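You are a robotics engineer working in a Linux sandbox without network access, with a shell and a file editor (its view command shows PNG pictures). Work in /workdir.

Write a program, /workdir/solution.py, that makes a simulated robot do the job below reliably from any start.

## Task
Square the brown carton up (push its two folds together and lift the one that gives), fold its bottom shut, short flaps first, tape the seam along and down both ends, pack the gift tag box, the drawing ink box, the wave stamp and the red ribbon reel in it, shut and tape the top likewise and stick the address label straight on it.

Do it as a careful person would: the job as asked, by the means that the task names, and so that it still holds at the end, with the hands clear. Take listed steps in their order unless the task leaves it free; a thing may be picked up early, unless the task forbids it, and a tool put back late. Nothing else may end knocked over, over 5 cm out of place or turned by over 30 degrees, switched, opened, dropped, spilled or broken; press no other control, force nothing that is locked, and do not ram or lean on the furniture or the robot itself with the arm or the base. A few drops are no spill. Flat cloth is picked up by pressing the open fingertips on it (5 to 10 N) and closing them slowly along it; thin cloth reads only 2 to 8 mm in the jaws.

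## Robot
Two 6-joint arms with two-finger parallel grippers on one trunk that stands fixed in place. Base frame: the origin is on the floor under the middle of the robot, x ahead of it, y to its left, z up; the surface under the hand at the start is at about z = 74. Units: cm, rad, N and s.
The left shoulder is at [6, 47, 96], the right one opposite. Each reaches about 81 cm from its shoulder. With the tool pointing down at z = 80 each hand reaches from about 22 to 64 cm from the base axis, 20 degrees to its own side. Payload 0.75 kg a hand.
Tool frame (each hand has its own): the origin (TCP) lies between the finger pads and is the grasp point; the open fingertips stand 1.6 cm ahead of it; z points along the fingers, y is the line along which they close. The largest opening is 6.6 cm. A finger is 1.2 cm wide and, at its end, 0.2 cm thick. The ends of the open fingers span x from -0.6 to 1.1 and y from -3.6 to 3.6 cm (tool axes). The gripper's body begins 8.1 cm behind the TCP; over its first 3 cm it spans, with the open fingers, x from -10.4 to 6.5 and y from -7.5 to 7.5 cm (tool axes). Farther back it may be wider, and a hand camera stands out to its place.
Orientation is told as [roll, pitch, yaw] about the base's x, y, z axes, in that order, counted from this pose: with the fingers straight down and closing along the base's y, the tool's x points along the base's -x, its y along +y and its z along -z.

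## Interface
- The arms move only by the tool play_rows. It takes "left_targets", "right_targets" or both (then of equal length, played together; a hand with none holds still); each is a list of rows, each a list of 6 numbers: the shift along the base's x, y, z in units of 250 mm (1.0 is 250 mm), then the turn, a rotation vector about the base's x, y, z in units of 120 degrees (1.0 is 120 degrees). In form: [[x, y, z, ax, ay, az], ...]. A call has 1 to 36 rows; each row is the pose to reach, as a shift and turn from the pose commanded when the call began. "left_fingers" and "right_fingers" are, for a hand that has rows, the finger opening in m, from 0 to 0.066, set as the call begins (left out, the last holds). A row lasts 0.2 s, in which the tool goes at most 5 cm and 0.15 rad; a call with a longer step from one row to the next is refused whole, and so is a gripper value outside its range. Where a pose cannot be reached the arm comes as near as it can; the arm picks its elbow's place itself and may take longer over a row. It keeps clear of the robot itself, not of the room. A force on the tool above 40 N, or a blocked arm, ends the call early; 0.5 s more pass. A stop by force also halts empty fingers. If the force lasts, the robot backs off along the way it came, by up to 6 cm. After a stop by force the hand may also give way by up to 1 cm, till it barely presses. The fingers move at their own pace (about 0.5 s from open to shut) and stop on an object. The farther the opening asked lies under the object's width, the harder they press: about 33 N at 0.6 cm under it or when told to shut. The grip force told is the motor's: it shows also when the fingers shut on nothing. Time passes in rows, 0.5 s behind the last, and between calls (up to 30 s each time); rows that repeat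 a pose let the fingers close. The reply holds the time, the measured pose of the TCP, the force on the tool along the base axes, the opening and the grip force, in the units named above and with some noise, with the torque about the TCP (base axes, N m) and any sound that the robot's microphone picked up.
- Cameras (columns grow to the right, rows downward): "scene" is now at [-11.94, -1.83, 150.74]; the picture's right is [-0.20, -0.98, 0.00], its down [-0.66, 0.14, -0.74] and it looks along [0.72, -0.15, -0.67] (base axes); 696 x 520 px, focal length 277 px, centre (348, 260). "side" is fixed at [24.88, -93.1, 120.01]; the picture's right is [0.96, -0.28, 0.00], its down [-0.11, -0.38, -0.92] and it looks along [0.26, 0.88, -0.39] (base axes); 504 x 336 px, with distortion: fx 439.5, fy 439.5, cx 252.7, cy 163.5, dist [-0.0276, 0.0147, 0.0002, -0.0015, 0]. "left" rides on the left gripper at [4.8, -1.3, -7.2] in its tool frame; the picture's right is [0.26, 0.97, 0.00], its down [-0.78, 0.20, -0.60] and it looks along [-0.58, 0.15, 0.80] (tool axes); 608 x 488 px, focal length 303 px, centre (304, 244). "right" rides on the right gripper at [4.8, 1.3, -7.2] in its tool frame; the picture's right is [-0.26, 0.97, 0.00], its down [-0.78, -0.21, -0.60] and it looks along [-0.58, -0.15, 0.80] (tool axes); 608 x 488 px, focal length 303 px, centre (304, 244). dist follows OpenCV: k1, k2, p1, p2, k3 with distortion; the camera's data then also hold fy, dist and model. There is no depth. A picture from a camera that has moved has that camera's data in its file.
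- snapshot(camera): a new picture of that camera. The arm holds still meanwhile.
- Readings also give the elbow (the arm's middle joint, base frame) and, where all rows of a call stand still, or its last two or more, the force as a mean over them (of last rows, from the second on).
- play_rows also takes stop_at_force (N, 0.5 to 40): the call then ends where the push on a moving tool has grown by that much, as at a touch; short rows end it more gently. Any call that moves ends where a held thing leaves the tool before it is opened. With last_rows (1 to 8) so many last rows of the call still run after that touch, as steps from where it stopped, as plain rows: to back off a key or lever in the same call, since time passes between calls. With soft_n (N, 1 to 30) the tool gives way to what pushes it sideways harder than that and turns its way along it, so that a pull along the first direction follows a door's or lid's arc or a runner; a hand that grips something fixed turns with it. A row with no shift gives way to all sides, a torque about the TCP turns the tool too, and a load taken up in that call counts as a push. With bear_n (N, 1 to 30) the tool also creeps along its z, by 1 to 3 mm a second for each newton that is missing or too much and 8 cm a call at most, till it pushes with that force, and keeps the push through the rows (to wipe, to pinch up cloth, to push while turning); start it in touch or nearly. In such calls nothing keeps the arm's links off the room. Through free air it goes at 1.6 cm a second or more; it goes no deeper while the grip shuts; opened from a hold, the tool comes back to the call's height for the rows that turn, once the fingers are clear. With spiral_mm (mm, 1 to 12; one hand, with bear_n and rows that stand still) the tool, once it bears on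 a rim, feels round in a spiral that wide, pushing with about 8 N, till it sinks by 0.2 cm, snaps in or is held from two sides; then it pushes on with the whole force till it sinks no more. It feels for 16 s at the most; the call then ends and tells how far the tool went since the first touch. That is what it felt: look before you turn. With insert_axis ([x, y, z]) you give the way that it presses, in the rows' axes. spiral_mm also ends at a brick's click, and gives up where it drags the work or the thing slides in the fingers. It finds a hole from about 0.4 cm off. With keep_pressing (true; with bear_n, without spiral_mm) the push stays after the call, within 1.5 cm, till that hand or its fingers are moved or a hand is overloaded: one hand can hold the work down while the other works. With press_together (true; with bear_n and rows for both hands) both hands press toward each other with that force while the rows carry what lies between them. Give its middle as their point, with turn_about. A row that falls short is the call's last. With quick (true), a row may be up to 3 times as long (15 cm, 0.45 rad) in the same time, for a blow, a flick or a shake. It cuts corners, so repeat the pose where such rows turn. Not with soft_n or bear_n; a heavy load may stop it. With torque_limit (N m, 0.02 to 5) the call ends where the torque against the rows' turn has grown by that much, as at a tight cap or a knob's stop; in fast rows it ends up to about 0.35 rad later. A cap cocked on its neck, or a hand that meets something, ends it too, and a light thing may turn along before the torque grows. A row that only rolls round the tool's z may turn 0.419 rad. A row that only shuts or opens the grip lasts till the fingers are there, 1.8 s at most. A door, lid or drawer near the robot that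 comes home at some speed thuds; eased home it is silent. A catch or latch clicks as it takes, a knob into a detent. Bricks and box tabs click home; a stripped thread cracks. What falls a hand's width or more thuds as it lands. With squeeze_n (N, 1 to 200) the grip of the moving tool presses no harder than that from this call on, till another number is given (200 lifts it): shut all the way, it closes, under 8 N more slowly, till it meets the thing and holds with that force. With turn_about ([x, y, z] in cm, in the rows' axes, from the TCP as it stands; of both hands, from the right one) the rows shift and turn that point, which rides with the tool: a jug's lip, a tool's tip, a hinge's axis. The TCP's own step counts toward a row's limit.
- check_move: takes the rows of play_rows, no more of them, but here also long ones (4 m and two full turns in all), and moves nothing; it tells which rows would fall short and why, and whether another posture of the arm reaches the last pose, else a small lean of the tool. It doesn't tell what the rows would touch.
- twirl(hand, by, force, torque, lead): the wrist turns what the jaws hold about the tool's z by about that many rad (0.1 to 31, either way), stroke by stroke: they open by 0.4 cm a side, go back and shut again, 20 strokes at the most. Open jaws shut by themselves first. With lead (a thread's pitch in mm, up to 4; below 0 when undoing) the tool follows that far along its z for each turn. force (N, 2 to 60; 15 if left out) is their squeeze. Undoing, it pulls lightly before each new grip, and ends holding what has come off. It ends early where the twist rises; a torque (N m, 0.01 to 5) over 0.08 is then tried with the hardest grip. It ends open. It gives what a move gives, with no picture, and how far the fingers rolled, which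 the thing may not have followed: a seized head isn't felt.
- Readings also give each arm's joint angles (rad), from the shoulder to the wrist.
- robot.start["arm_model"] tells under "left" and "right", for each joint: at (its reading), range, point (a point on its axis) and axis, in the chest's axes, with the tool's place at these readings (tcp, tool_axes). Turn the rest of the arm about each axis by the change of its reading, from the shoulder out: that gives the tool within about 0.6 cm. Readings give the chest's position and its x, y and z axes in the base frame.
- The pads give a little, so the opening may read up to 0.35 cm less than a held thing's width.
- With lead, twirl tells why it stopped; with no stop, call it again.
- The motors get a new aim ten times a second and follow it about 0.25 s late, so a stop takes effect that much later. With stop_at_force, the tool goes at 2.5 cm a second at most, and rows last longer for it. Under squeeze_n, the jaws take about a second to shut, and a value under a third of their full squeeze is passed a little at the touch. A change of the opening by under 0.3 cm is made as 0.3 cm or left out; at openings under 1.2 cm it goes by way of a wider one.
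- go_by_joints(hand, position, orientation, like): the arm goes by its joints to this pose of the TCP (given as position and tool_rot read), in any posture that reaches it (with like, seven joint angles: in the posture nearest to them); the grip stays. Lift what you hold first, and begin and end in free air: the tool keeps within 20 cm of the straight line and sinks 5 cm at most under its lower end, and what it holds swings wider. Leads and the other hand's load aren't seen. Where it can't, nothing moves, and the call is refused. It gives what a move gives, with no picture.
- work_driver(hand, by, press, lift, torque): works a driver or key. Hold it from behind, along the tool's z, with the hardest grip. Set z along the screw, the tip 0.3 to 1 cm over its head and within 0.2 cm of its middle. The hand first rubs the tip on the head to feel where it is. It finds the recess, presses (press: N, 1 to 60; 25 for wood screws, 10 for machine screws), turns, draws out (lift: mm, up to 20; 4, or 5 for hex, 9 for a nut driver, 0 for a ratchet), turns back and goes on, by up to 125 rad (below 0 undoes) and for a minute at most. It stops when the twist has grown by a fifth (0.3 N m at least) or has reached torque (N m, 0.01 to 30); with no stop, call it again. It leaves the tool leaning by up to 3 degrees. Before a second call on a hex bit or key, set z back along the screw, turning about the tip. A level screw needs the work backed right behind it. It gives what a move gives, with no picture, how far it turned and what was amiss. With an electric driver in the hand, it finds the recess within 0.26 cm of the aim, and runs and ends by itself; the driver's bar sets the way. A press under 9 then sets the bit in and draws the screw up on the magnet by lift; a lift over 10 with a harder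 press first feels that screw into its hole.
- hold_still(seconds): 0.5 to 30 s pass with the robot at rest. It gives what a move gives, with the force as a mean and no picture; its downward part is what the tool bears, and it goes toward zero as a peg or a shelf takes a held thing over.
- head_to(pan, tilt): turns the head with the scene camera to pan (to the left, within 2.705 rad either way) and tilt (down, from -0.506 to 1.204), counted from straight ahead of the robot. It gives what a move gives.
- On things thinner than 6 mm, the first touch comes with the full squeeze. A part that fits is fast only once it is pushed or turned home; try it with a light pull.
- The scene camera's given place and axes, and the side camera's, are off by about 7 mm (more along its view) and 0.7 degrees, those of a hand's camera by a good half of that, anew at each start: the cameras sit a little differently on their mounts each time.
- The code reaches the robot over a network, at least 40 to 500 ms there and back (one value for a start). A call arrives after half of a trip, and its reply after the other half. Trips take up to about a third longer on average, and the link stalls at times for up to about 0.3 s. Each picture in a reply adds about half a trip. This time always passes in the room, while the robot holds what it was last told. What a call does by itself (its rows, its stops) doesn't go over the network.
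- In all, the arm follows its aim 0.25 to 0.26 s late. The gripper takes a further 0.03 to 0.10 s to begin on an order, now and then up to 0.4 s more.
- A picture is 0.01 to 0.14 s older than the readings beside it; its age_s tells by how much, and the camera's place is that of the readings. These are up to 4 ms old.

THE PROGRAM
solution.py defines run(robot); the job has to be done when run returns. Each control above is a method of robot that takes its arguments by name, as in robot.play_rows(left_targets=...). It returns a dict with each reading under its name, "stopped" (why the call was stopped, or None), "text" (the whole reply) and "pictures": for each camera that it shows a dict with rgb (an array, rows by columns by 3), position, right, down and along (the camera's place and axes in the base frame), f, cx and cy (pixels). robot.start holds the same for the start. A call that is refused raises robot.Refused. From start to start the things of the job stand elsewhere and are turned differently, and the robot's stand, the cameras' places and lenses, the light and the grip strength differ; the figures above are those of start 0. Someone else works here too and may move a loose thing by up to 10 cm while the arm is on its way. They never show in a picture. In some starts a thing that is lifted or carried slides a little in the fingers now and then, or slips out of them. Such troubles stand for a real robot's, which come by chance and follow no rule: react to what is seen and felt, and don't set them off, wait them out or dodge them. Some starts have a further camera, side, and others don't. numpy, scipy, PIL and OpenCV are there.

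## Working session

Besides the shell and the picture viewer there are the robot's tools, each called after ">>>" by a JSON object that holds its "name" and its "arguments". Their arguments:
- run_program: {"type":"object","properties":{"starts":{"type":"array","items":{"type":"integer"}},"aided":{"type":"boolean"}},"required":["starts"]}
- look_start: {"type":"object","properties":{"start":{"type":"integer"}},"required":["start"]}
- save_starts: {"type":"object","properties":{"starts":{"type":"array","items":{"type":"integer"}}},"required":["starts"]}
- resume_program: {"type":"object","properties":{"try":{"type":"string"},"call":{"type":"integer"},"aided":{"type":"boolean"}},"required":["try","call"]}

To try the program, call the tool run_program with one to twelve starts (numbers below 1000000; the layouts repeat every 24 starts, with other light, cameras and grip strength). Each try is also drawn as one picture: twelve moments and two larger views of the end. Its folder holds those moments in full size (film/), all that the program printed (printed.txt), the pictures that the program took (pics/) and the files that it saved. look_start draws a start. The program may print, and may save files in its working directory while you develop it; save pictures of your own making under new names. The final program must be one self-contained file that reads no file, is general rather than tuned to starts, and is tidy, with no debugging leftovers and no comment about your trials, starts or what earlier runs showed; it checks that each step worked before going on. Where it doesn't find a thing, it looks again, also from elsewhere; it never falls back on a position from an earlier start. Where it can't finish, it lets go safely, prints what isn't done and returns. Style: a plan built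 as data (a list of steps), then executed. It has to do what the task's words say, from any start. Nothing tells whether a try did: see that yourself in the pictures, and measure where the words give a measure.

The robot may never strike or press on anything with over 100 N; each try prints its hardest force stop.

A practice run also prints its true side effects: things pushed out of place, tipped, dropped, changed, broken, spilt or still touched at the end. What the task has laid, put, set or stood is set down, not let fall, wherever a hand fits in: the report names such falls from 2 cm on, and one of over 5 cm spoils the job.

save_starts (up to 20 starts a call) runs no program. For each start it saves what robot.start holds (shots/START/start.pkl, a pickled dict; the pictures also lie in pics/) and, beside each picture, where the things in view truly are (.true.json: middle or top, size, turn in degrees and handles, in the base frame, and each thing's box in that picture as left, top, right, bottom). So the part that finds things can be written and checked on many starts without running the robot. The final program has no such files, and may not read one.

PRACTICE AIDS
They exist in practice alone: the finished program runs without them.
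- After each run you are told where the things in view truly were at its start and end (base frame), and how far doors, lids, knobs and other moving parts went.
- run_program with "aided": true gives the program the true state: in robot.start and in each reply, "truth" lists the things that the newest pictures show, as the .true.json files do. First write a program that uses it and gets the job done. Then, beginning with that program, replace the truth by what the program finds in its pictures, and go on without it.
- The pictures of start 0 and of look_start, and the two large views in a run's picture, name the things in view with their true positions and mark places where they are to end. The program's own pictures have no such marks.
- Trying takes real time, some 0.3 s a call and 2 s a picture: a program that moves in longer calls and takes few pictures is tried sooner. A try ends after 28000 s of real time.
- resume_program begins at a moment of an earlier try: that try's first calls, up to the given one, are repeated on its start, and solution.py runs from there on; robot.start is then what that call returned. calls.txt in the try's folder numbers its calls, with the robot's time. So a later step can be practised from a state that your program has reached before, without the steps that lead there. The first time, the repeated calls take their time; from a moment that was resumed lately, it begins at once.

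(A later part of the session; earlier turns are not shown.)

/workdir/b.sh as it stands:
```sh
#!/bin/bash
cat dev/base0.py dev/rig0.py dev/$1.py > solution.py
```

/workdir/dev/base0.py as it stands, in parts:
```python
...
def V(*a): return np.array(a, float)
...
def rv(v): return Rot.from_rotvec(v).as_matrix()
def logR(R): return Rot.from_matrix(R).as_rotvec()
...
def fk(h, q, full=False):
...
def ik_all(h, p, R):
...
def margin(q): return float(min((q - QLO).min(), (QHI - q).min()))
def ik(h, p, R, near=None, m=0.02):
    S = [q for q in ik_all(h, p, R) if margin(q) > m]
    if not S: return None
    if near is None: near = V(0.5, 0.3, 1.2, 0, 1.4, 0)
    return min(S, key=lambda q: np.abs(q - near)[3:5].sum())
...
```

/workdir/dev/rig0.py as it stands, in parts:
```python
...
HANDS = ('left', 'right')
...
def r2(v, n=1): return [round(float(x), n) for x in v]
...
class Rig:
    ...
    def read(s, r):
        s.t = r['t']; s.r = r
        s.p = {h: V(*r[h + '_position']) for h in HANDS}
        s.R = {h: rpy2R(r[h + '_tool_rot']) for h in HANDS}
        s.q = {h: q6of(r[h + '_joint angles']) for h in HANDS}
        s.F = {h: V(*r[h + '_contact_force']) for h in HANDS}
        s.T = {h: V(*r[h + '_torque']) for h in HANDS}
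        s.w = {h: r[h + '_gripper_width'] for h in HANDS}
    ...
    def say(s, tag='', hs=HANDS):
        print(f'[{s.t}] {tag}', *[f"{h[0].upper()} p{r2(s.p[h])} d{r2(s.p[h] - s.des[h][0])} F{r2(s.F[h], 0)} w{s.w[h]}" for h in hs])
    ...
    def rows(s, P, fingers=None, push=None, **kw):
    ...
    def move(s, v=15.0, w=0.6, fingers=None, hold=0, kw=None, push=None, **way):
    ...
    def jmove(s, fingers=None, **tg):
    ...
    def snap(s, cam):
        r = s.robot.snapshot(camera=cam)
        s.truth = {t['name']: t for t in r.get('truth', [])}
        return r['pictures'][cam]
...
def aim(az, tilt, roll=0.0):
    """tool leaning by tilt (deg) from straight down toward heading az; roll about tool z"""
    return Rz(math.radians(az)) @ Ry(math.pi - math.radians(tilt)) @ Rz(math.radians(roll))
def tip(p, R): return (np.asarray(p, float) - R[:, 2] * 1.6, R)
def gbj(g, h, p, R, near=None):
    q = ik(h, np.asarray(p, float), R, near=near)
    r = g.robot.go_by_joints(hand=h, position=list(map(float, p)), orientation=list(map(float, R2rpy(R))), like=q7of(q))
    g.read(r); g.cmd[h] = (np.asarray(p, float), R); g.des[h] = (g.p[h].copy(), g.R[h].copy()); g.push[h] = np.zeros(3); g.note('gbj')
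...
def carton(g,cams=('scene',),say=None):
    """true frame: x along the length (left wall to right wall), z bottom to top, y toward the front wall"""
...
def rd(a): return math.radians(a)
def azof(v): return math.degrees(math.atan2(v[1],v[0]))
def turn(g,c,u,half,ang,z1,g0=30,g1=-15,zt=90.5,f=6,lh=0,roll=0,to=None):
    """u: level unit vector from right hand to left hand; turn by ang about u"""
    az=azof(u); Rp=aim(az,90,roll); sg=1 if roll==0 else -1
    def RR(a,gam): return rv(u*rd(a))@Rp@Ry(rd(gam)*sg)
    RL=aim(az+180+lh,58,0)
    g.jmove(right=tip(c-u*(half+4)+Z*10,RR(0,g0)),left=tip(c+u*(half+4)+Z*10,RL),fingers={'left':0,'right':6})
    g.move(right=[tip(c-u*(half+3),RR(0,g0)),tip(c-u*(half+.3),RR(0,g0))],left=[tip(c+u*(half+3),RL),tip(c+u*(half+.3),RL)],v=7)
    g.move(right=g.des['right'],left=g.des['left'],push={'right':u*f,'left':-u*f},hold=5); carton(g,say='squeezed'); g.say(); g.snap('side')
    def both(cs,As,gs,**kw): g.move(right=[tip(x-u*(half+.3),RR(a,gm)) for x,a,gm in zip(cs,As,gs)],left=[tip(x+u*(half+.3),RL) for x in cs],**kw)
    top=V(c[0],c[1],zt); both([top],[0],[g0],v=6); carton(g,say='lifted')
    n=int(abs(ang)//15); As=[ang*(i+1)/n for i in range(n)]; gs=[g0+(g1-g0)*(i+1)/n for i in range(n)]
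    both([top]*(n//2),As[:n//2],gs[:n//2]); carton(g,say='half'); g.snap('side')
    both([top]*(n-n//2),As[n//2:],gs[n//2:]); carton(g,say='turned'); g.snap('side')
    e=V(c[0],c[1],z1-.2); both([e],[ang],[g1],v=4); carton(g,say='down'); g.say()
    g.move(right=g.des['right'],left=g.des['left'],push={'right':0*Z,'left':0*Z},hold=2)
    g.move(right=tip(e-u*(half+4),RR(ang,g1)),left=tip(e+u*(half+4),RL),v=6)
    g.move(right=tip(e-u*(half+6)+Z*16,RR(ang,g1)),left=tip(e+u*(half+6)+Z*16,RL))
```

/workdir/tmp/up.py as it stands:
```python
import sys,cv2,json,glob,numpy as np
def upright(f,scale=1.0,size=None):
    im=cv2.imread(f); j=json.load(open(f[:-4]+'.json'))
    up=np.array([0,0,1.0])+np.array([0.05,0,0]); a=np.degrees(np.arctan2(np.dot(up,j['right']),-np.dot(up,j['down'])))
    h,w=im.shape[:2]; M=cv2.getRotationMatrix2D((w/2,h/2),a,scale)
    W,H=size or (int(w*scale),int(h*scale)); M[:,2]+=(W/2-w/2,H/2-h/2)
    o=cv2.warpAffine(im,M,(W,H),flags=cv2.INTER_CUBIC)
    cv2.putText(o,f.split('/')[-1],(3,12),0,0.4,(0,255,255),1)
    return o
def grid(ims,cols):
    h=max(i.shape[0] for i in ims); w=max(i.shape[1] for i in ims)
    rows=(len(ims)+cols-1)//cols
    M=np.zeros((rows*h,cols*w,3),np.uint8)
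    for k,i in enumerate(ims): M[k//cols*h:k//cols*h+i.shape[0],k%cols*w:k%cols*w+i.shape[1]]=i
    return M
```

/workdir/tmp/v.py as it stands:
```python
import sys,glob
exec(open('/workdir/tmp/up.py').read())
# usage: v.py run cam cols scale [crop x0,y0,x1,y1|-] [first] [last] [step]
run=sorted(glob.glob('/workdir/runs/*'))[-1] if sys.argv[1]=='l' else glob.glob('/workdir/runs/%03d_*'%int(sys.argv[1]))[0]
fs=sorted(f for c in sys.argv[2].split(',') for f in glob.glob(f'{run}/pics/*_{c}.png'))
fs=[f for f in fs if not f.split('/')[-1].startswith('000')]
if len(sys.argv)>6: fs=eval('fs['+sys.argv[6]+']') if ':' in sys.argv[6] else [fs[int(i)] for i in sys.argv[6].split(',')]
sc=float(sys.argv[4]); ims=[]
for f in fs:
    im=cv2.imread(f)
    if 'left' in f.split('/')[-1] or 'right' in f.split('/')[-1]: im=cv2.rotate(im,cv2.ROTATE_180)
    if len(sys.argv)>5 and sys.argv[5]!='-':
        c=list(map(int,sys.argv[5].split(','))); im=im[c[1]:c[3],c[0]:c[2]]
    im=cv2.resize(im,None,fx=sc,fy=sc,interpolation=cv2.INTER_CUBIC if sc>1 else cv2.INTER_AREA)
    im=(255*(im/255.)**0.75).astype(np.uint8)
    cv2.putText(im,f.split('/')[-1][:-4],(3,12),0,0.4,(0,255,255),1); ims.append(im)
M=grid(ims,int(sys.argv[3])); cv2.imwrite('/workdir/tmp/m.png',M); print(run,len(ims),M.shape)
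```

View /workdir/runs/025_start3/film.png

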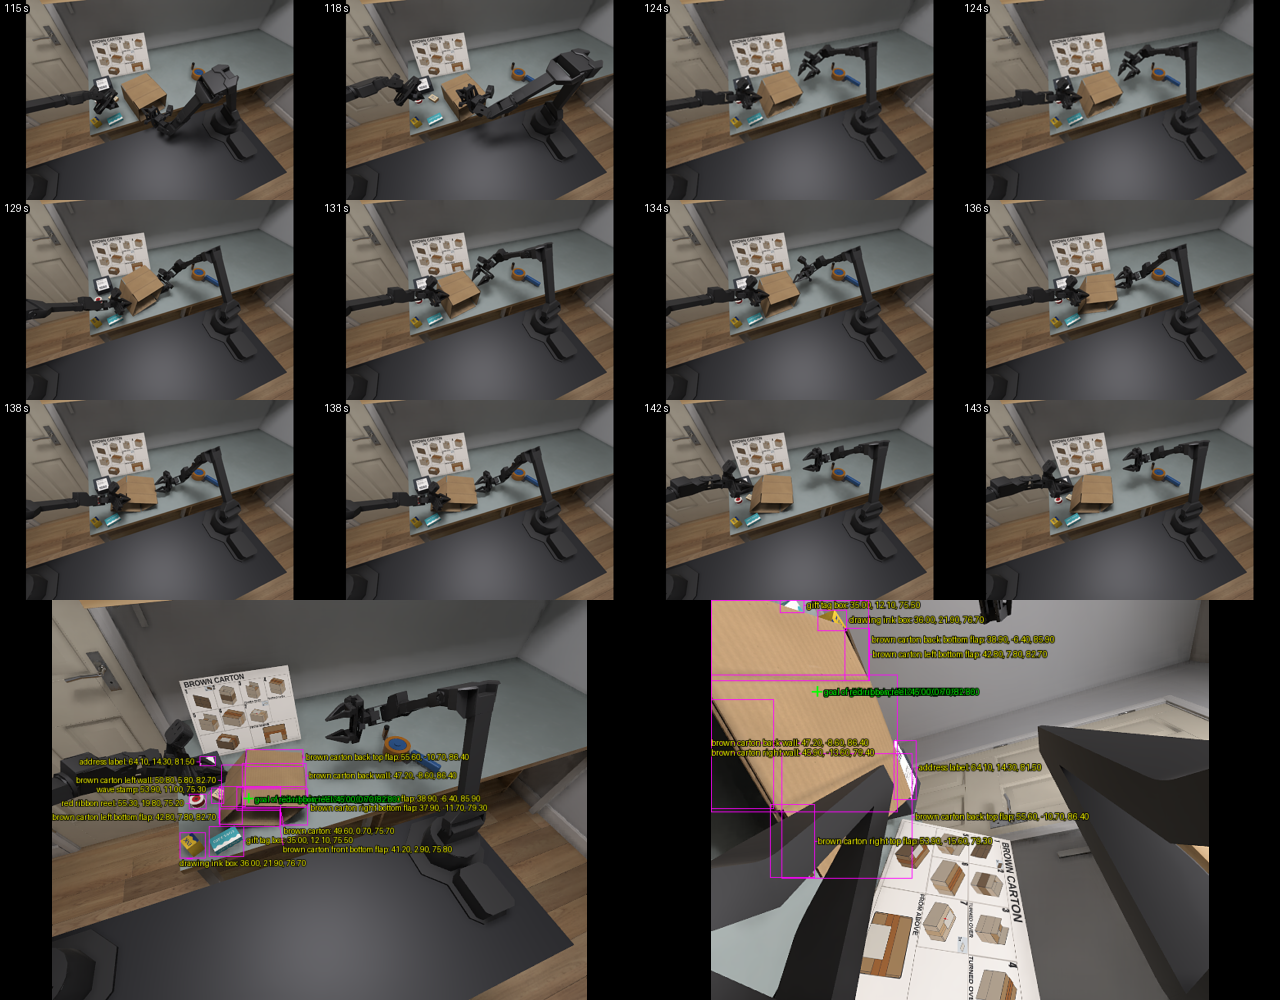

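```bash
cd /workdir && cat >> dev/rig0.py <<'EOF'
BODY=np.array([[0,3.6,1.6],[0,-3.6,1.6]]+[[x,y,z] for x in (-2.2,2.2) for y in (-8,8) for z in (-6.3,-9.5)]+[[6.5,y,-7] for y in (-3,3)]+[[-10.4,y,z] for y in (-2.5,2.5) for z in (-10,-13.5)]+[[x,y,-20] for x in (-3,3) for y in (-3,3)],float)
GUNPTS=np.array([[x,y,z] for x,y in ((-6,0),(12.6,7.8),(17.9,2.5),(24.7,-3.2),(23.5,-4.4),(23,1)) for z in (-2.8,2.8)],float)
def lowest(g,h,p,R):
    P=BODY
    if h=='right' and g.mem.get('gun'): P=np.vstack([P,(GUNPTS-g.mem['tcp'])@g.mem['M']])
    return p[2]+(P@R[2]).min()
def raised(g,h,p,R,zs): return (V(p[0],p[1],p[2]+max(0,zs-lowest(g,h,p,R))),R)
def pick_q(h,p,R,q0):
    S=[q for q in ik_all(h,p,R) if margin(q)>0.02]
    if not S: raise RuntimeError(f'no ik {h} {r2(p)}')
    return min(S,key=lambda q: abs(q[3])+(q[4]<0)*1.2)
def jline(h,q0,q1):
    n=2
    while True:
        L=[fk(h,q0+(q1-q0)*i/n) for i in range(n+1)]
        if all(np.linalg.norm(a[0]-b[0])<4.2 and np.linalg.norm(logR(a[1]@b[1].T))<0.135 for a,b in zip(L,L[1:])) and np.abs(q1-q0).max()/n<0.2 or n>100: return L[1:]
        n+=1
def transit(g,zs=101,fingers=None,v=15,**tg):
    """up, across above zs, and down to each target"""
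    up={h:raised(g,h,*g.des[h],zs) for h in tg}
    if any(up[h][0][2]>g.des[h][0][2]+.1 for h in tg): g.move(**up,v=20)
    P={}
    for h,(p,R,*near) in tg.items():
        p=np.asarray(p,float); q0=ik(h,*g.des[h],near=g.q[h],m=-.1)
        hp=raised(g,h,p,R,zs)[0]
        qe=ik(h,p,R,near=near[0]) if near else pick_q(h,p,R,q0)
        q1=qe
        for i in range(1,9): q1=ik(h,p+(hp-p)*i/8,R,near=q1,m=-.1)
        if q0[4]*q1[4]<0 or min(abs(q0[4]),abs(q1[4]))<.12:
            g.move(**{h:raised(g,h,*g.des[h],zs+10)},v=20)
            hp2=raised(g,h,p,R,zs+8)[0]
            gbj(g,h,hp2,R,ik(h,hp2,R,near=q1)); P[h]=[(hp2,R)]; continue
        L=jline(h,q0,q1)
        P[h]=[raised(g,h,a,b,zs) for a,b in L]
    g.rows(P,fingers)
    return g.move(**{h:(np.asarray(t[0],float),t[1]) for h,t in tg.items()},v=v)
EOF
python3 - <<'EOF'
import re
s=open('/workdir/dev/rig0.py').read()
s=s.replace("g.jmove(right=tip(c-u*(half+4)+Z*10,RR(0,g0)),left=tip(c+u*(half+4)+Z*10,RL),fingers={'left':0,'right':6})","transit(g,right=tip(c-u*(half+5)+Z*4,RR(0,g0)),left=tip(c+u*(half+5)+Z*4,RL),fingers={'left':0,'right':6})")
open('/workdir/dev/rig0.py','w').write(s)
EOF
cat > dev/e1.py <<'EOF'
def run(robot):
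    g=Rig(robot)
    c,K,th=carton(g,say='start')
    turn(g,c,-K[:,0],10.35,90,86.1)
    carton(g,say='end'); g.snap('side')
EOF
./b.sh e1
```

```text
(no output)
```

>>> {"name": "resume_program", "arguments": {"try": "023_start3", "call": 104, "aided": true}}

```text
start 3: the program ran to its end; ended at 144 s after 23 calls; force stops 0; side effects: none; picture: runs/026_start3/film.png
truly, at the start (base frame, cm): brown carton middle [44.0, -13.2, 74.2], turned -66.0 degrees; gift tag box middle [34.9, 10.6, 75.5], turned -77.0 degrees; brown carton inside top [39.9, -15.0, 81.3], turned -66.0 degrees; drawing ink box middle [36.0, 21.9, 76.7], turned 27.0 degrees; wave stamp middle [53.1, 9.3, 75.3], turned -143.0 degrees; red ribbon reel middle [55.3, 19.8, 75.2], turned -104.0 degrees; address label middle [64.1, 14.3, 81.5], turned -85.0 degrees; brown carton left bottom flap middle [35.2, -13.8, 74.8], turned to 0.0 degrees (shut 90.0, open 0.0); brown carton left wall middle [42.8, -10.5, 74.8], turned to 2.0 degrees (shut 90.0, open 0.0); brown carton front bottom flap middle [36.1, -16.7, 74.2], turned to 0.0 degrees (shut 90.0, open 0.0); brown carton left top flap middle [50.3, -7.1, 74.8], turned to 0.0 degrees (shut 90.0, open 0.0); brown carton front top flap middle [51.9, -9.7, 74.2], turned to 0.0 degrees (shut 90.0, open 0.0); brown carton back bottom flap middle [41.7, -29.5, 75.1], turned to 0.0 degrees (shut 90.0, open 0.0); brown carton back wall middle [49.6, -26.0, 75.1], turned to 178.0 degrees (shut 90.0, open 0.0); brown carton back top flap middle [57.5, -22.6, 75.1], turned to 0.0 degrees (shut 90.0, open 0.0); blue tape gun middle [54.5, -46.7, 76.9], turned 22.0 degrees
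truly, at the end (base frame, cm): brown carton middle [40.2, -3.3, 74.2], turned -73.0 degrees; gift tag box middle [34.9, 10.7, 75.5], turned -77.0 degrees; brown carton inside top [36.0, -4.6, 81.3], turned -73.0 degrees; drawing ink box middle [36.0, 21.9, 76.7], turned 27.0 degrees; wave stamp middle [53.1, 9.3, 75.3], turned -143.0 degrees; red ribbon reel middle [55.3, 19.8, 75.2], turned -104.0 degrees; address label middle [64.1, 14.3, 81.5], turned -85.0 degrees; brown carton left wall middle [38.3, 3.1, 80.5], turned to 59.7 degrees (shut 90.0, open 0.0); brown carton back wall middle [42.2, -10.1, 86.6], turned to 120.3 degrees (shut 90.0, open 0.0); brown carton left bottom flap middle [30.4, 0.7, 80.5], turned to 0.0 degrees (shut 90.0, open 0.0); brown carton left top flap middle [46.2, 5.4, 80.5], turned to 0.0 degrees (shut 90.0, open 0.0); brown carton back bottom flap middle [34.0, -12.5, 86.5], turned to 1.5 degrees (shut 90.0, open 0.0); brown carton back top flap middle [50.5, -7.6, 86.6], turned to 0.0 degrees (shut 90.0, open 0.0); brown carton right wall middle [44.1, -16.4, 80.3], turned to 59.7 degrees (shut 90.0, open 0.0); brown carton right bottom flap middle [36.2, -18.8, 80.3], turned to 0.2 degrees (shut 90.0, open 0.0); brown carton right top flap middle [52.0, -14.1, 80.3], turned to -0.0 degrees (shut 90.0, open 0.0)
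truly, parts that move: brown carton left bottom flap turns from 90 (shut) to 0 (open) degrees: 0 at the start, 0 to 0 on the way, 0 at the end; brown carton left wall turns from 90 (shut) to 0 (open) degrees: 2 at the start, 2 to 87.1 on the way, 59.7 at the end; brown carton front bottom flap turns from 90 (shut) to 0 (open) degrees: 0 at the start, 0 to 1.4 on the way, 1.1 at the end; brown carton left top flap turns from 90 (shut) to 0 (open) degrees: 0 at the start, 0 to 0 on the way, 0 at the end; brown carton front top flap turns from 90 (shut) to 0 (open) degrees: 0 at the start, 0 to 0.1 on the way, 0.1 at the end; brown carton back bottom flap turns from 90 (shut) to 0 (open) degrees: 0 at the start, 0 to 1.6 on the way, 1.5 at the end; brown carton back wall turns from 90 (shut) to 0 (open) degrees: 178 at the start, 92.9 to 178 on the way, 120.3 at the end; brown carton back top flap turns from 90 (shut) to 0 (open) degrees: 0 at the start, 0 to 0 on the way, 0 at the end
resumed from /workdir/runs/023_start3/states.pkl 116.2
[116.2] start c [42.7, -11.3, 81.4] ex [0.26, -0.96, 0.0] ez [0.96, 0.26, 0.0] th 87 {bb: 2, bt: 0, fb: 1, ft: 0, lb: 0, lt: 0, rb: 0} res 0.06
[130.3] squeezed c [43.0, -11.4, 83.0] ex [0.29, -0.94, 0.21] ez [0.96, 0.29, -0.0] th 58 {bb: 2, fb: 1, ft: 0, lb: 0, lt: 0, rb: 0, rt: 0} res 0.06
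[130.3]  L p[39.3, -0.1, 82.5] d[-0.2, -0.5, 0.3] F[-2.0, 4.0, 2.0] w0.0 R p[45.4, -21.7, 82.2] d[-0.5, 1.2, 0.0] F[1.0, -0.0, -0.0] w6.0
[132.6] lifted c [41.4, -7.4, 81.0] ex [0.29, -0.96, 0.0] ez [0.96, 0.29, 0.0] th 71 {bb: 2, bt: 0, lb: 0, lt: 0, rb: 0, rt: 0} res 0.05
[135.0] half c [41.3, -7.4, 81.0] ex [0.29, -0.96, 0.0] ez [0.96, 0.29, 0.0] th 71 {bb: 2, bt: 0, lb: 0, lt: 0, rb: 0, rt: 0} res 0.05
[137.6] turned c [41.2, -7.2, 81.1] ex [0.29, -0.96, 0.0] ez [0.96, 0.29, -0.0] th 72 {bb: 2, bt: 0, lb: 0, lt: 0, rb: 0, rt: 0} res 0.05
[139.5] down c [41.3, -7.2, 80.1] ex [0.28, -0.96, -0.0] ez [0.96, 0.28, -0.0] th 54 {bb: 2, bt: 0, lb: 0, lt: 0, rb: 0, rt: 0} res 0.07
[139.5]  L p[39.2, -0.4, 87.6] d[-0.4, -0.7, 0.9] F[1.0, -0.0, 4.0] w0.0 R p[45.1, -21.7, 86.3] d[-0.5, 1.4, 0.4] F[-3.0, -1.0, 3.0] w6.0
[143.9] end c [41.2, -6.7, 80.4] ex [0.29, -0.96, -0.0] ez [0.96, 0.29, -0.0] th 60 {bb: 2, bt: 0, lb: 0, lt: 0, rb: 0, rt: 0} res 0.06
```

```bash
cd /workdir && python3 - <<'EOF'
s=open('/workdir/dev/rig0.py').read()
a=s.index('def turn(');b=s.index('BODY=')
s=s[:a]+'''def turn(g,c,u,half,ang,z1,up=1.8,zt=90.5,f=5,lh=0,roll=-90,to=None,lt=58):
    """u: level unit vector from right hand to left hand; turn by ang about u"""
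    az=azof(u); RL=aim(az+180+lh,lt,0)
    def RH(x,a,o=0): return tip(x+rv(u*rd(a))@(Z*up)-u*(half+o),aim(az,90,roll+a))
    def LH(x,a,o=0): return tip(x+rv(u*rd(a))@(Z*up)+u*(half+o),RL)
    transit(g,right=RH(c+Z*4,0,5),left=LH(c+Z*4,0,5),fingers={'left':0,'right':6.5})
    g.move(right=[RH(c,0,3),RH(c,0,.0)],left=[LH(c,0,3),LH(c,0,.6)],v=5); carton(g,say='touch')
    g.move(right=RH(c,0),left=LH(c,0),push={'right':u*f,'left':-u*f},hold=5); carton(g,say='squeezed'); g.say(); g.snap('side')
    def both(cs,As,**kw): g.move(right=[RH(x,a) for x,a in zip(cs,As)],left=[LH(x,a) for x,a in zip(cs,As)],**kw)
    top=V(c[0],c[1],zt); both([top],[0],v=6); carton(g,say='lifted')
    n=int(abs(ang)//15); As=[ang*(i+1)/n for i in range(n)]
    both([top]*(n//2),As[:n//2]); carton(g,say='half'); g.snap('side')
    both([top]*(n-n//2),As[n//2:]); carton(g,say='turned'); g.snap('side')
    e=V(c[0],c[1],z1-.2) if to is None else V(*to,z1-.2)
    both([V(e[0],e[1],z1+2.5),e],[ang,ang],v=5); carton(g,say='down'); g.say()
    g.move(right=RH(e,ang,1),left=LH(e,ang,1),push={'right':0*Z,'left':0*Z},hold=2)
    g.move(right=RH(e,ang,5),left=LH(e,ang,5),v=6)
'''+s[b:]
open('/workdir/dev/rig0.py','w').write(s)
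EOF
./b.sh e1; cat > tmp/t1.py <<'EOF'
exec(open('/workdir/dev/base0.py').read()); exec(open('/workdir/dev/rig0.py').read())
c=V(42.7,-11.3,83);u=V(-.26,.96,0);az=azof(u)
for roll in (-180,-135,-90,-45,0,45,90,135):
    print(roll,[q for q in ik_all('right',*tip(c-u*10.3,aim(az,90,roll)))])
EOF
python3 tmp/t1.py
```

```text
-180 [array([0.11, 0.98, 1.56, 1.44, 1.66, 0.6 ]), array([ 0.11,  0.98,  1.56, -1.7 , -1.66, -2.54])]
-135 [array([0.11, 0.98, 1.56, 1.44, 1.66, 1.38]), array([ 0.11,  0.98,  1.56, -1.7 , -1.66, -1.76])]
-90 [array([0.11, 0.98, 1.56, 1.44, 1.66, 2.17]), array([ 0.11,  0.98,  1.56, -1.7 , -1.66, -0.97])]
-45 [array([0.11, 0.98, 1.56, 1.44, 1.66, 2.95]), array([ 0.11,  0.98,  1.56, -1.7 , -1.66, -0.19])]
0 [array([ 0.11,  0.98,  1.56,  1.44,  1.66, -2.54]), array([ 0.11,  0.98,  1.56, -1.7 , -1.66,  0.6 ])]
45 [array([ 0.11,  0.98,  1.56,  1.44,  1.66, -1.76]), array([ 0.11,  0.98,  1.56, -1.7 , -1.66,  1.38])]
90 [array([ 0.11,  0.98,  1.56,  1.44,  1.66, -0.97]), array([ 0.11,  0.98,  1.56, -1.7 , -1.66,  2.17])]
135 [array([ 0.11,  0.98,  1.56,  1.44,  1.66, -0.19]), array([ 0.11,  0.98,  1.56, -1.7 , -1.66,  2.95])]
```

```bash
cd /workdir && sed -i 's/f=5,lh=0,roll=-90/f=5,lh=0,roll=90/' dev/rig0.py && ./b.sh e1
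```

```text
(no output)
```

>>> {"name": "resume_program", "arguments": {"try": "023_start3", "call": 104, "aided": true}}

```text
start 3: the program ran to its end; ended at 146 s after 24 calls; force stops 0; side effects: none; picture: runs/027_start3/film.png
truly, at the start (base frame, cm): brown carton middle [44.0, -13.2, 74.2], turned -66.0 degrees; gift tag box middle [34.9, 10.6, 75.5], turned -77.0 degrees; brown carton inside top [39.9, -15.0, 81.3], turned -66.0 degrees; drawing ink box middle [36.0, 21.9, 76.7], turned 27.0 degrees; wave stamp middle [53.1, 9.3, 75.3], turned -143.0 degrees; red ribbon reel middle [55.3, 19.8, 75.2], turned -104.0 degrees; address label middle [64.1, 14.3, 81.5], turned -85.0 degrees; brown carton left bottom flap middle [35.2, -13.8, 74.8], turned to 0.0 degrees (shut 90.0, open 0.0); brown carton left wall middle [42.8, -10.5, 74.8], turned to 2.0 degrees (shut 90.0, open 0.0); brown carton front bottom flap middle [36.1, -16.7, 74.2], turned to 0.0 degrees (shut 90.0, open 0.0); brown carton left top flap middle [50.3, -7.1, 74.8], turned to 0.0 degrees (shut 90.0, open 0.0); brown carton front top flap middle [51.9, -9.7, 74.2], turned to 0.0 degrees (shut 90.0, open 0.0); brown carton back bottom flap middle [41.7, -29.5, 75.1], turned to 0.0 degrees (shut 90.0, open 0.0); brown carton back wall middle [49.6, -26.0, 75.1], turned to 178.0 degrees (shut 90.0, open 0.0); brown carton back top flap middle [57.5, -22.6, 75.1], turned to 0.0 degrees (shut 90.0, open 0.0); blue tape gun middle [54.5, -46.7, 76.9], turned 22.0 degrees
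truly, at the end (base frame, cm): brown carton middle [39.8, -1.5, 74.2], turned -76.0 degrees; gift tag box middle [34.2, 12.3, 75.5], turned -76.0 degrees; brown carton inside top [35.5, -2.6, 81.3], turned -76.0 degrees; drawing ink box middle [36.0, 21.9, 76.7], turned 27.0 degrees; wave stamp middle [53.1, 9.9, 75.3], turned -152.0 degrees; red ribbon reel middle [55.3, 19.8, 75.2], turned -104.0 degrees; address label middle [64.1, 14.3, 81.5], turned -85.0 degrees; brown carton left wall middle [38.2, 4.9, 80.5], turned to 59.5 degrees (shut 90.0, open 0.0); brown carton left top flap middle [46.2, 6.9, 80.5], turned to 0.1 degrees (shut 90.0, open 0.0); brown carton left bottom flap middle [30.2, 2.9, 80.5], turned to 0.0 degrees (shut 90.0, open 0.0); brown carton back wall middle [41.5, -8.4, 86.6], turned to 120.5 degrees (shut 90.0, open 0.0); brown carton right wall middle [43.1, -14.8, 80.3], turned to 59.5 degrees (shut 90.0, open 0.0); brown carton right top flap middle [51.1, -12.8, 80.3], turned to -0.0 degrees (shut 90.0, open 0.0); brown carton back top flap middle [49.9, -6.3, 86.6], turned to 0.0 degrees (shut 90.0, open 0.0); brown carton front top flap middle [48.2, 0.6, 74.2], turned to 0.4 degrees (shut 90.0, open 0.0); brown carton back bottom flap middle [33.1, -10.5, 86.5], turned to 1.5 degrees (shut 90.0, open 0.0)
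truly, parts that move: brown carton left bottom flap turns from 90 (shut) to 0 (open) degrees: 0 at the start, 0 to 0 on the way, 0 at the end; brown carton left wall turns from 90 (shut) to 0 (open) degrees: 2 at the start, 2 to 90.6 on the way, 59.5 at the end; brown carton front bottom flap turns from 90 (shut) to 0 (open) degrees: 0 at the start, 0 to 1.4 on the way, 1.1 at the end; brown carton left top flap turns from 90 (shut) to 0 (open) degrees: 0 at the start, 0 to 0.1 on the way, 0.1 at the end; brown carton front top flap turns from 90 (shut) to 0 (open) degrees: 0 at the start, 0 to 0.4 on the way, 0.4 at the end; brown carton back bottom flap turns from 90 (shut) to 0 (open) degrees: 0 at the start, 0 to 1.6 on the way, 1.5 at the end; brown carton back wall turns from 90 (shut) to 0 (open) degrees: 178 at the start, 89.5 to 178 on the way, 120.5 at the end; brown carton back top flap turns from 90 (shut) to 0 (open) degrees: 0 at the start, 0 to 0 on the way, 0 at the end
resumed from /workdir/runs/023_start3/states.pkl 116.2
[116.2] start c [42.7, -11.3, 81.4] ex [0.26, -0.96, 0.0] ez [0.96, 0.26, 0.0] th 87 {bb: 2, bt: 0, fb: 1, ft: 0, lb: 0, lt: 0, rb: 0} res 0.06
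[132.1] touch c [42.7, -11.0, 81.4] ex [0.28, -0.96, -0.0] ez [0.96, 0.28, -0.0] th 88 {bb: 2, bt: 0, fb: 1, lb: 0, lt: 0, rb: 0, rt: 0} res 0.06
[133.9] squeezed c [43.0, -11.4, 81.4] ex [0.27, -0.96, -0.0] ez [0.96, 0.27, -0.0] th 91 {bb: 2, bt: 0, fb: 1, lb: 0, lt: 0, rb: 0, rt: 0} res 0.05
[133.9]  L p[40.3, 0.8, 83.8] d[0.7, 0.7, -0.2] F[-5.0, 12.0, 1.0] w0.0 R p[46.6, -23.4, 83.3] d[0.8, -0.6, 0.1] F[4.0, -9.0, -1.0] w6.53
[136.2] lifted c [41.6, -7.7, 81.2] ex [0.25, -0.97, 0.0] ez [0.97, 0.25, -0.0] th 77 {bb: 2, bt: 0, fb: 1, lb: 0, lt: 0, rb: 0} res 0.05
[138.8] half c [41.6, -7.7, 81.2] ex [0.25, -0.97, 0.0] ez [0.97, 0.25, -0.0] th 77 {bb: 2, bt: 0, fb: 1, lb: 0, lt: 0, rb: 0} res 0.05
[141.3] turned c [41.6, -7.7, 81.2] ex [0.25, -0.97, 0.0] ez [0.97, 0.25, -0.0] th 77 {bb: 2, bt: 0, lb: 0, lt: 0, rb: 0, rt: 0} res 0.05
[143.0] down c [40.8, -5.8, 80.0] ex [0.24, -0.97, 0.0] ez [0.97, 0.24, -0.0] th 53 {bb: 2, bt: 0, lb: 0, lt: 0, rb: 0, rt: 0} res 0.08
[143.0]  L p[41.0, -0.2, 87.6] d[-0.3, -0.7, 0.8] F[0.0, -0.0, 4.0] w0.0 R p[47.1, -21.0, 86.3] d[-0.5, 1.3, 0.4] F[-4.0, -2.0, 3.0] w6.5
[145.8] end c [40.6, -5.0, 80.4] ex [0.24, -0.97, -0.0] ez [0.97, 0.24, -0.0] th 60 {bb: 2, bt: 0, ft: 0, lb: 0, lt: 0, rt: 0} res 0.05
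```

```bash
cd /workdir && cat runs/027_start3/calls.txt | tail -26 | cut -c1-150; python3 tmp/v.py l side 2 1.3 60,0,504,300 0,1
```

```text
103 114.7 s snapshot
104 116.2 s play_rows
105 116.4 s snapshot
106 118.0 s play_rows
107 125.8 s play_rows
108 127.7 s play_rows
109 129.9 s play_rows
110 132.1 s play_rows
111 132.1 s snapshot
112 133.9 s play_rows
113 133.9 s snapshot
114 134.0 s snapshot
115 136.2 s play_rows
116 136.3 s snapshot
117 138.8 s play_rows
118 138.8 s snapshot
119 138.9 s snapshot
120 141.3 s play_rows
121 141.3 s snapshot
122 141.4 s snapshot
123 143.0 s play_rows
124 143.1 s snapshot
125 144.2 s play_rows
126 145.8 s play_rows
127 145.8 s snapshot
128 145.9 s snapshot
/workdir/runs/027_start3 2 (390, 1154, 3)
```

View /workdir/tmp/m.png

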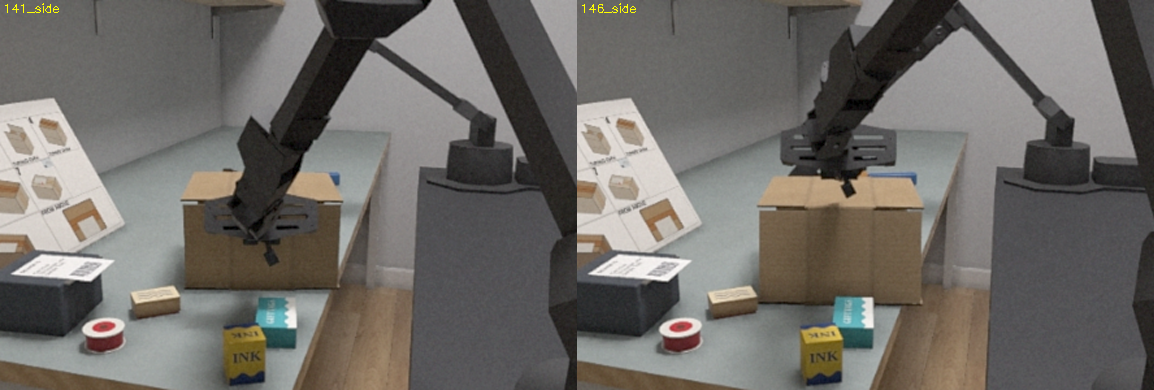

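```bash
cd /workdir && cat > dev/e1.py <<'EOF'
def run(robot):
    g=Rig(robot)
    for i in range(6):
        g.move(right=(g.des['right'][0]+Z*.8,None),left=(g.des['left'][0]+Z*.8,None),v=3)
        carton(g,say=str(i)); g.say()
    g.snap('side'); g.snap('left'); g.snap('right')
EOF
./b.sh e1
```

```text
(no output)
```

>>> {"name": "resume_program", "arguments": {"try": "027_start3", "call": 114, "aided": true}}

```text
start 3: the program ran to its end; ended at 141 s after 15 calls; force stops 0; side effects: carton right is still touched; carton left is still touched; picture: runs/028_start3/film.png
truly, at the start (base frame, cm): brown carton middle [44.0, -13.2, 74.2], turned -66.0 degrees; gift tag box middle [34.9, 10.6, 75.5], turned -77.0 degrees; brown carton inside top [39.9, -15.0, 81.3], turned -66.0 degrees; drawing ink box middle [36.0, 21.9, 76.7], turned 27.0 degrees; wave stamp middle [53.1, 9.3, 75.3], turned -143.0 degrees; red ribbon reel middle [55.3, 19.8, 75.2], turned -104.0 degrees; address label middle [64.1, 14.3, 81.5], turned -85.0 degrees; brown carton left bottom flap middle [35.2, -13.8, 74.8], turned to 0.0 degrees (shut 90.0, open 0.0); brown carton left wall middle [42.8, -10.5, 74.8], turned to 2.0 degrees (shut 90.0, open 0.0); brown carton front bottom flap middle [36.1, -16.7, 74.2], turned to 0.0 degrees (shut 90.0, open 0.0); brown carton left top flap middle [50.3, -7.1, 74.8], turned to 0.0 degrees (shut 90.0, open 0.0); brown carton front top flap middle [51.9, -9.7, 74.2], turned to 0.0 degrees (shut 90.0, open 0.0); brown carton back bottom flap middle [41.7, -29.5, 75.1], turned to 0.0 degrees (shut 90.0, open 0.0); brown carton back wall middle [49.6, -26.0, 75.1], turned to 178.0 degrees (shut 90.0, open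 0.0); brown carton back top flap middle [57.5, -22.6, 75.1], turned to 0.0 degrees (shut 90.0, open 0.0); blue tape gun middle [54.5, -46.7, 76.9], turned 22.0 degrees
truly, at the end (base frame, cm): brown carton middle [43.1, -11.4, 76.4], turned -74.0 degrees; gift tag box middle [34.9, 10.6, 75.5], turned -77.0 degrees; drawing ink box middle [36.0, 21.9, 76.7], turned 27.0 degrees; wave stamp middle [53.1, 9.3, 75.3], turned -143.0 degrees; red ribbon reel middle [55.3, 19.8, 75.2], turned -104.0 degrees; address label middle [64.1, 14.3, 81.5], turned -85.0 degrees; brown carton right wall middle [45.8, -20.9, 85.9], turned to 76.8 degrees (shut 90.0, open 0.0); brown carton left wall middle [40.5, -1.8, 81.4], turned to 76.8 degrees (shut 90.0, open 0.0); brown carton right bottom flap middle [37.9, -23.1, 85.9], turned to 0.2 degrees (shut 90.0, open 0.0); brown carton right top flap middle [53.7, -18.7, 85.9], turned to -0.0 degrees (shut 90.0, open 0.0); brown carton left bottom flap middle [32.5, -4.0, 81.4], turned to 0.0 degrees (shut 90.0, open 0.0); brown carton left top flap middle [48.4, 0.4, 81.4], turned to 0.0 degrees (shut 90.0, open 0.0); brown carton back wall middle [43.1, -11.3, 90.8], turned to 103.2 degrees (shut 90.0, open 0.0); brown carton back bottom flap middle [34.8, -13.7, 90.7], turned to 1.6 degrees (shut 90.0, open 0.0); brown carton back top flap middle [51.4, -9.0, 90.8], turned to 0.0 degrees (shut 90.0, open 0.0); brown carton front bottom flap middle [34.8, -13.7, 76.5], turned to 1.3 degrees (shut 90.0, open 0.0)
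truly, parts that move: brown carton left bottom flap turns from 90 (shut) to 0 (open) degrees: 0 at the start, 0 to 0 on the way, 0 at the end; brown carton left wall turns from 90 (shut) to 0 (open) degrees: 2 at the start, 2 to 90.6 on the way, 76.8 at the end; brown carton front bottom flap turns from 90 (shut) to 0 (open) degrees: 0 at the start, 0 to 1.4 on the way, 1.3 at the end; brown carton left top flap turns from 90 (shut) to 0 (open) degrees: 0 at the start, 0 to 0 on the way, 0 at the end; brown carton front top flap turns from 90 (shut) to 0 (open) degrees: 0 at the start, 0 to 0.2 on the way, 0.2 at the end; brown carton back bottom flap turns from 90 (shut) to 0 (open) degrees: 0 at the start, 0 to 1.6 on the way, 1.6 at the end; brown carton back wall turns from 90 (shut) to 0 (open) degrees: 178 at the start, 89.5 to 178 on the way, 103.2 at the end; brown carton back top flap turns from 90 (shut) to 0 (open) degrees: 0 at the start, 0 to 0 on the way, 0 at the end
resumed from /workdir/runs/027_start3/states.pkl 134.0
[135.0] 0 c [43.1, -11.4, 81.6] ex [0.27, -0.96, 0.02] ez [0.96, 0.27, -0.0] th 90 {bb: 2, bt: 0, fb: 1, ft: 0, lb: 0, lt: 0, rb: 0} res 0.06
[135.0]  L p[39.9, 0.7, 83.9] d[0.3, 0.6, -0.9] F[-2.0, 7.0, -4.0] w0.0 R p[46.7, -23.4, 83.8] d[0.8, -0.6, -0.1] F[7.0, -8.0, -5.0] w6.53
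[136.1] 1 c [43.2, -11.5, 82.0] ex [0.27, -0.96, 0.06] ez [0.96, 0.27, -0.0] th 87 {bb: 2, bt: 0, fb: 1, ft: 0, lb: 0, lt: 0, rb: 0} res 0.06
[136.1]  L p[40.1, 0.5, 85.0] d[0.5, 0.5, -0.6] F[-0.0, 9.0, -4.0] w0.0 R p[46.8, -23.5, 84.6] d[0.9, -0.7, -0.1] F[8.0, -9.0, -5.0] w6.53
[137.2] 2 c [43.2, -11.5, 82.4] ex [0.27, -0.96, 0.11] ez [0.96, 0.27, -0.0] th 85 {bb: 2, bt: 0, fb: 1, ft: 0, lb: 0, lt: 0, rb: 0} res 0.05
[137.2]  L p[40.1, 0.5, 85.9] d[0.5, 0.5, -0.5] F[-1.0, 7.0, -3.0] w0.0 R p[46.8, -23.5, 85.5] d[1.0, -0.7, -0.0] F[6.0, -7.0, -4.0] w6.5
[138.2] 3 c [43.2, -11.5, 82.9] ex [0.27, -0.95, 0.15] ez [0.96, 0.27, -0.0] th 82 {bb: 2, bt: 0, fb: 1, ft: 0, lb: 0, lt: 0, rb: 0} res 0.06
[138.2]  L p[40.1, 0.4, 86.9] d[0.5, 0.4, -0.3] F[-0.0, 6.0, -4.0] w0.0 R p[46.8, -23.4, 86.3] d[0.9, -0.7, -0.0] F[7.0, -8.0, -3.0] w6.5
[139.3] 4 c [43.2, -11.4, 83.2] ex [0.27, -0.95, 0.18] ez [0.96, 0.27, 0.0] th 80 {bb: 2, bt: 0, fb: 1, ft: 0, lb: 0, lt: 0, rb: 0} res 0.05
[139.3]  L p[40.1, 0.5, 87.7] d[0.4, 0.4, -0.3] F[-0.0, 7.0, -3.0] w0.0 R p[46.7, -23.3, 87.0] d[0.8, -0.5, -0.1] F[7.0, -6.0, -4.0] w6.5
[140.3] 5 c [43.1, -11.3, 83.6] ex [0.26, -0.94, 0.22] ez [0.96, 0.27, 0.0] th 77 {bb: 2, bt: 0, fb: 1, ft: 0, lb: 0, lt: 0, rb: 0} res 0.07
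[140.3]  L p[40.0, 0.3, 88.5] d[0.4, 0.3, -0.3] F[-1.0, 6.0, -3.0] w0.0 R p[46.6, -23.2, 87.8] d[0.8, -0.5, -0.1] F[7.0, -6.0, -4.0] w6.5
```

```bash
cd /workdir && cat > dev/e1.py <<'EOF'
def run(robot):
    g=Rig(robot)
    for lt,roll,w in ((80,0,0),(58,0,3),(58,90,0),(70,0,0),(58,0,0)):
        c,K,th=carton(g); u=-K[:,0]; az=azof(u); half=10.35
        RL=aim(az+180,lt,roll); 
        L=lambda z,o: tip(c+Z*z+u*(half+o),RL)
        R=lambda z,o: tip(c+Z*z-u*(half+o),aim(az,90,90))
        g.move(left=L(3,3),right=R(2,2),fingers={'left':w},push={'right':0*Z,'left':0*Z})
        g.move(left=L(2,.6),right=R(2,.3),v=4)
        g.move(left=L(2,.3),right=R(2,.3),push={'right':u*4,'left':-u*4},hold=4); carton(g,say=f'sq {lt} {roll} {w}')
        g.move(left=L(4.5,.3),right=R(4.5,.3),v=4); carton(g,say='up'); g.say()
        g.move(left=L(2,.3),right=R(2,.3),v=4)
        g.move(left=L(2,2),right=R(2,2),push={'right':0*Z,'left':0*Z})
EOF
./b.sh e1
```

```text
(no output)
```

>>> {"name": "resume_program", "arguments": {"try": "027_start3", "call": 109, "aided": true}}

```text
start 3: the program crashed; ended at 146 s after 19 calls; force stops 0; side effects: none; picture: runs/029_start3/film.png
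truly, at the start (base frame, cm): brown carton middle [44.0, -13.2, 74.2], turned -66.0 degrees; gift tag box middle [34.9, 10.6, 75.5], turned -77.0 degrees; brown carton inside top [39.9, -15.0, 81.3], turned -66.0 degrees; drawing ink box middle [36.0, 21.9, 76.7], turned 27.0 degrees; wave stamp middle [53.1, 9.3, 75.3], turned -143.0 degrees; red ribbon reel middle [55.3, 19.8, 75.2], turned -104.0 degrees; address label middle [64.1, 14.3, 81.5], turned -85.0 degrees; brown carton left bottom flap middle [35.2, -13.8, 74.8], turned to 0.0 degrees (shut 90.0, open 0.0); brown carton left wall middle [42.8, -10.5, 74.8], turned to 2.0 degrees (shut 90.0, open 0.0); brown carton front bottom flap middle [36.1, -16.7, 74.2], turned to 0.0 degrees (shut 90.0, open 0.0); brown carton left top flap middle [50.3, -7.1, 74.8], turned to 0.0 degrees (shut 90.0, open 0.0); brown carton front top flap middle [51.9, -9.7, 74.2], turned to 0.0 degrees (shut 90.0, open 0.0); brown carton back bottom flap middle [41.7, -29.5, 75.1], turned to 0.0 degrees (shut 90.0, open 0.0); brown carton back wall middle [49.6, -26.0, 75.1], turned to 178.0 degrees (shut 90.0, open 0.0); brown carton back top flap middle [57.5, -22.6, 75.1], turned to 0.0 degrees (shut 90.0, open 0.0); blue tape gun middle [54.5, -46.7, 76.9], turned 22.0 degrees
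truly, at the end (base frame, cm): brown carton middle [43.3, -11.7, 74.2], turned -76.0 degrees; gift tag box middle [34.9, 10.6, 75.5], turned -77.0 degrees; drawing ink box middle [36.0, 21.9, 76.7], turned 27.0 degrees; wave stamp middle [53.1, 9.3, 75.3], turned -143.0 degrees; red ribbon reel middle [55.3, 19.8, 75.2], turned -104.0 degrees; address label middle [64.1, 14.3, 81.5], turned -85.0 degrees; brown carton right wall middle [45.9, -21.8, 81.4], turned to 87.7 degrees (shut 90.0, open 0.0); brown carton left wall middle [40.9, -2.0, 81.4], turned to 87.7 degrees (shut 90.0, open 0.0); brown carton left bottom flap middle [32.9, -4.0, 81.4], turned to 0.0 degrees (shut 90.0, open 0.0); brown carton right bottom flap middle [37.9, -23.8, 81.3], turned to 0.2 degrees (shut 90.0, open 0.0); brown carton right top flap middle [53.9, -19.8, 81.3], turned to -0.0 degrees (shut 90.0, open 0.0); brown carton left top flap middle [48.9, -0.1, 81.4], turned to 0.0 degrees (shut 90.0, open 0.0); brown carton back wall middle [43.5, -12.2, 88.5], turned to 92.3 degrees (shut 90.0, open 0.0); brown carton back bottom flap middle [35.1, -14.3, 88.4], turned to 1.5 degrees (shut 90.0, open 0.0); brown carton back top flap middle [51.8, -10.1, 88.5], turned to 0.0 degrees (shut 90.0, open 0.0); brown carton front bottom flap middle [35.0, -13.7, 74.3], turned to 1.3 degrees (shut 90.0, open 0.0)
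truly, parts that move: brown carton left bottom flap turns from 90 (shut) to 0 (open) degrees: 0 at the start, 0 to 0 on the way, 0 at the end; brown carton left wall turns from 90 (shut) to 0 (open) degrees: 2 at the start, 2 to 90.4 on the way, 87.7 at the end; brown carton front bottom flap turns from 90 (shut) to 0 (open) degrees: 0 at the start, 0 to 1.4 on the way, 1.3 at the end; brown carton left top flap turns from 90 (shut) to 0 (open) degrees: 0 at the start, 0 to 0 on the way, 0 at the end; brown carton front top flap turns from 90 (shut) to 0 (open) degrees: 0 at the start, 0 to 0.1 on the way, 0.1 at the end; brown carton back bottom flap turns from 90 (shut) to 0 (open) degrees: 0 at the start, 0 to 1.6 on the way, 1.5 at the end; brown carton back wall turns from 90 (shut) to 0 (open) degrees: 178 at the start, 89.7 to 178 on the way, 92.3 at the end; brown carton back top flap turns from 90 (shut) to 0 (open) degrees: 0 at the start, 0 to 0 on the way, 0 at the end
resumed from /workdir/runs/027_start3/states.pkl 129.9
[134.3] sq 80 0 0 c [43.1, -11.2, 81.4] ex [0.26, -0.97, -0.0] ez [0.97, 0.26, 0.0] th 89 {bb: 2, bt: 0, fb: 1, lb: 0, lt: 0, rb: 0, rt: 0} res 0.08
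[135.8] up c [43.0, -11.3, 83.2] ex [0.26, -0.97, 0.02] ez [0.97, 0.26, -0.0] th 90 {bb: 2, bt: 0, fb: 1, lb: 0, lt: 0, rb: 0, rt: 0} res 0.07
[135.8]  L p[39.8, 0.8, 85.7] d[0.3, 0.3, -0.5] F[3.0, 1.0, -5.0] w0.0 R p[46.6, -23.3, 85.7] d[0.7, -0.2, -0.1] F[7.0, -5.0, -4.0] w6.48
[142.3] sq 58 0 3 c [43.4, -11.7, 81.4] ex [0.25, -0.97, -0.0] ez [0.97, 0.25, -0.0] th 90 {bb: 2, bt: 0, fb: 1, lb: 0, lt: 0, rb: 0, rt: 0} res 0.08
[143.8] up c [43.3, -11.7, 82.4] ex [0.25, -0.96, 0.11] ez [0.97, 0.25, 0.0] th 85 {bb: 2, bt: 0, fb: 1, lb: 0, lt: 0, rb: 0, rt: 0} res 0.07
[143.8]  L p[40.3, 0.3, 86.5] d[0.5, 0.4, -0.3] F[-0.0, 4.0, -3.0] w3.0 R p[46.7, -23.7, 85.7] d[0.5, -0.3, -0.1] F[7.0, -6.0, -4.0] w6.48
Traceback (most recent call last):
  File "solution.py", line 359, in run
    g.move(left=L(3,3),right=R(2,2),fingers={'left':w},push={'right':0*Z,'left':0*Z})
    ~~~~~~^^^^^^^^^^^^^^^^^^^^^^^^^^^^^^^^^^^^^^^^^^^^^^^^^^^^^^^^^^^^^^^^^^^^^^^^^^^
  File "solution.py", line 179, in move
    return s.rows(P, fingers, push, **(kw or {}))
           ~~~~~~^^^^^^^^^^^^^^^^^^^^^^^^^^^^^^^^
  File "solution.py", line 132, in rows
    C = {h: s.aim_for(h, L + [L[-1]] * (n - len(L)), s.push[h], V(*(push or {}).get(h, s.push[h]))) for h, L in P.items()}
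            ~~~~~~~~~^^^^^^^^^^^^^^^^^^^^^^^^^^^^^^^^^^^^^^^^^^^^^^^^^^^^^^^^^^^^^^^^^^^^^^^^^^^^^^
  File "solution.py", line 123, in aim_for
    if q is None or margin(q) < 0 and margin(q) < margin(q0) - 1e-6: raise RuntimeError(f'unreachable {h} {r2(p)} {q}')
                                                                     ^^^^^^^^^^^^^^^^^^^^^^^^^^^^^^^^^^^^^^^^^^^^^^^^^^
RuntimeError: unreachable left [39.5, 1.9, 84.7] [ 0.78  0.57  1.86  2.03  0.5  -3.06]
```

```bash
cd /workdir && cat > dev/e1.py <<'EOF'
def run(robot):
    g=Rig(robot)
    c,K,th=carton(g,say='start')
    turn(g,c,-K[:,0],10.6,90,86.1,f=4,lt=78,to=(44,-12))
    c,K,th=carton(g,say='end'); g.snap('side')
    g.move(**{h:raised(g,h,*g.des[h],101) for h in HANDS})
EOF
./b.sh e1
```

```text
(no output)
```

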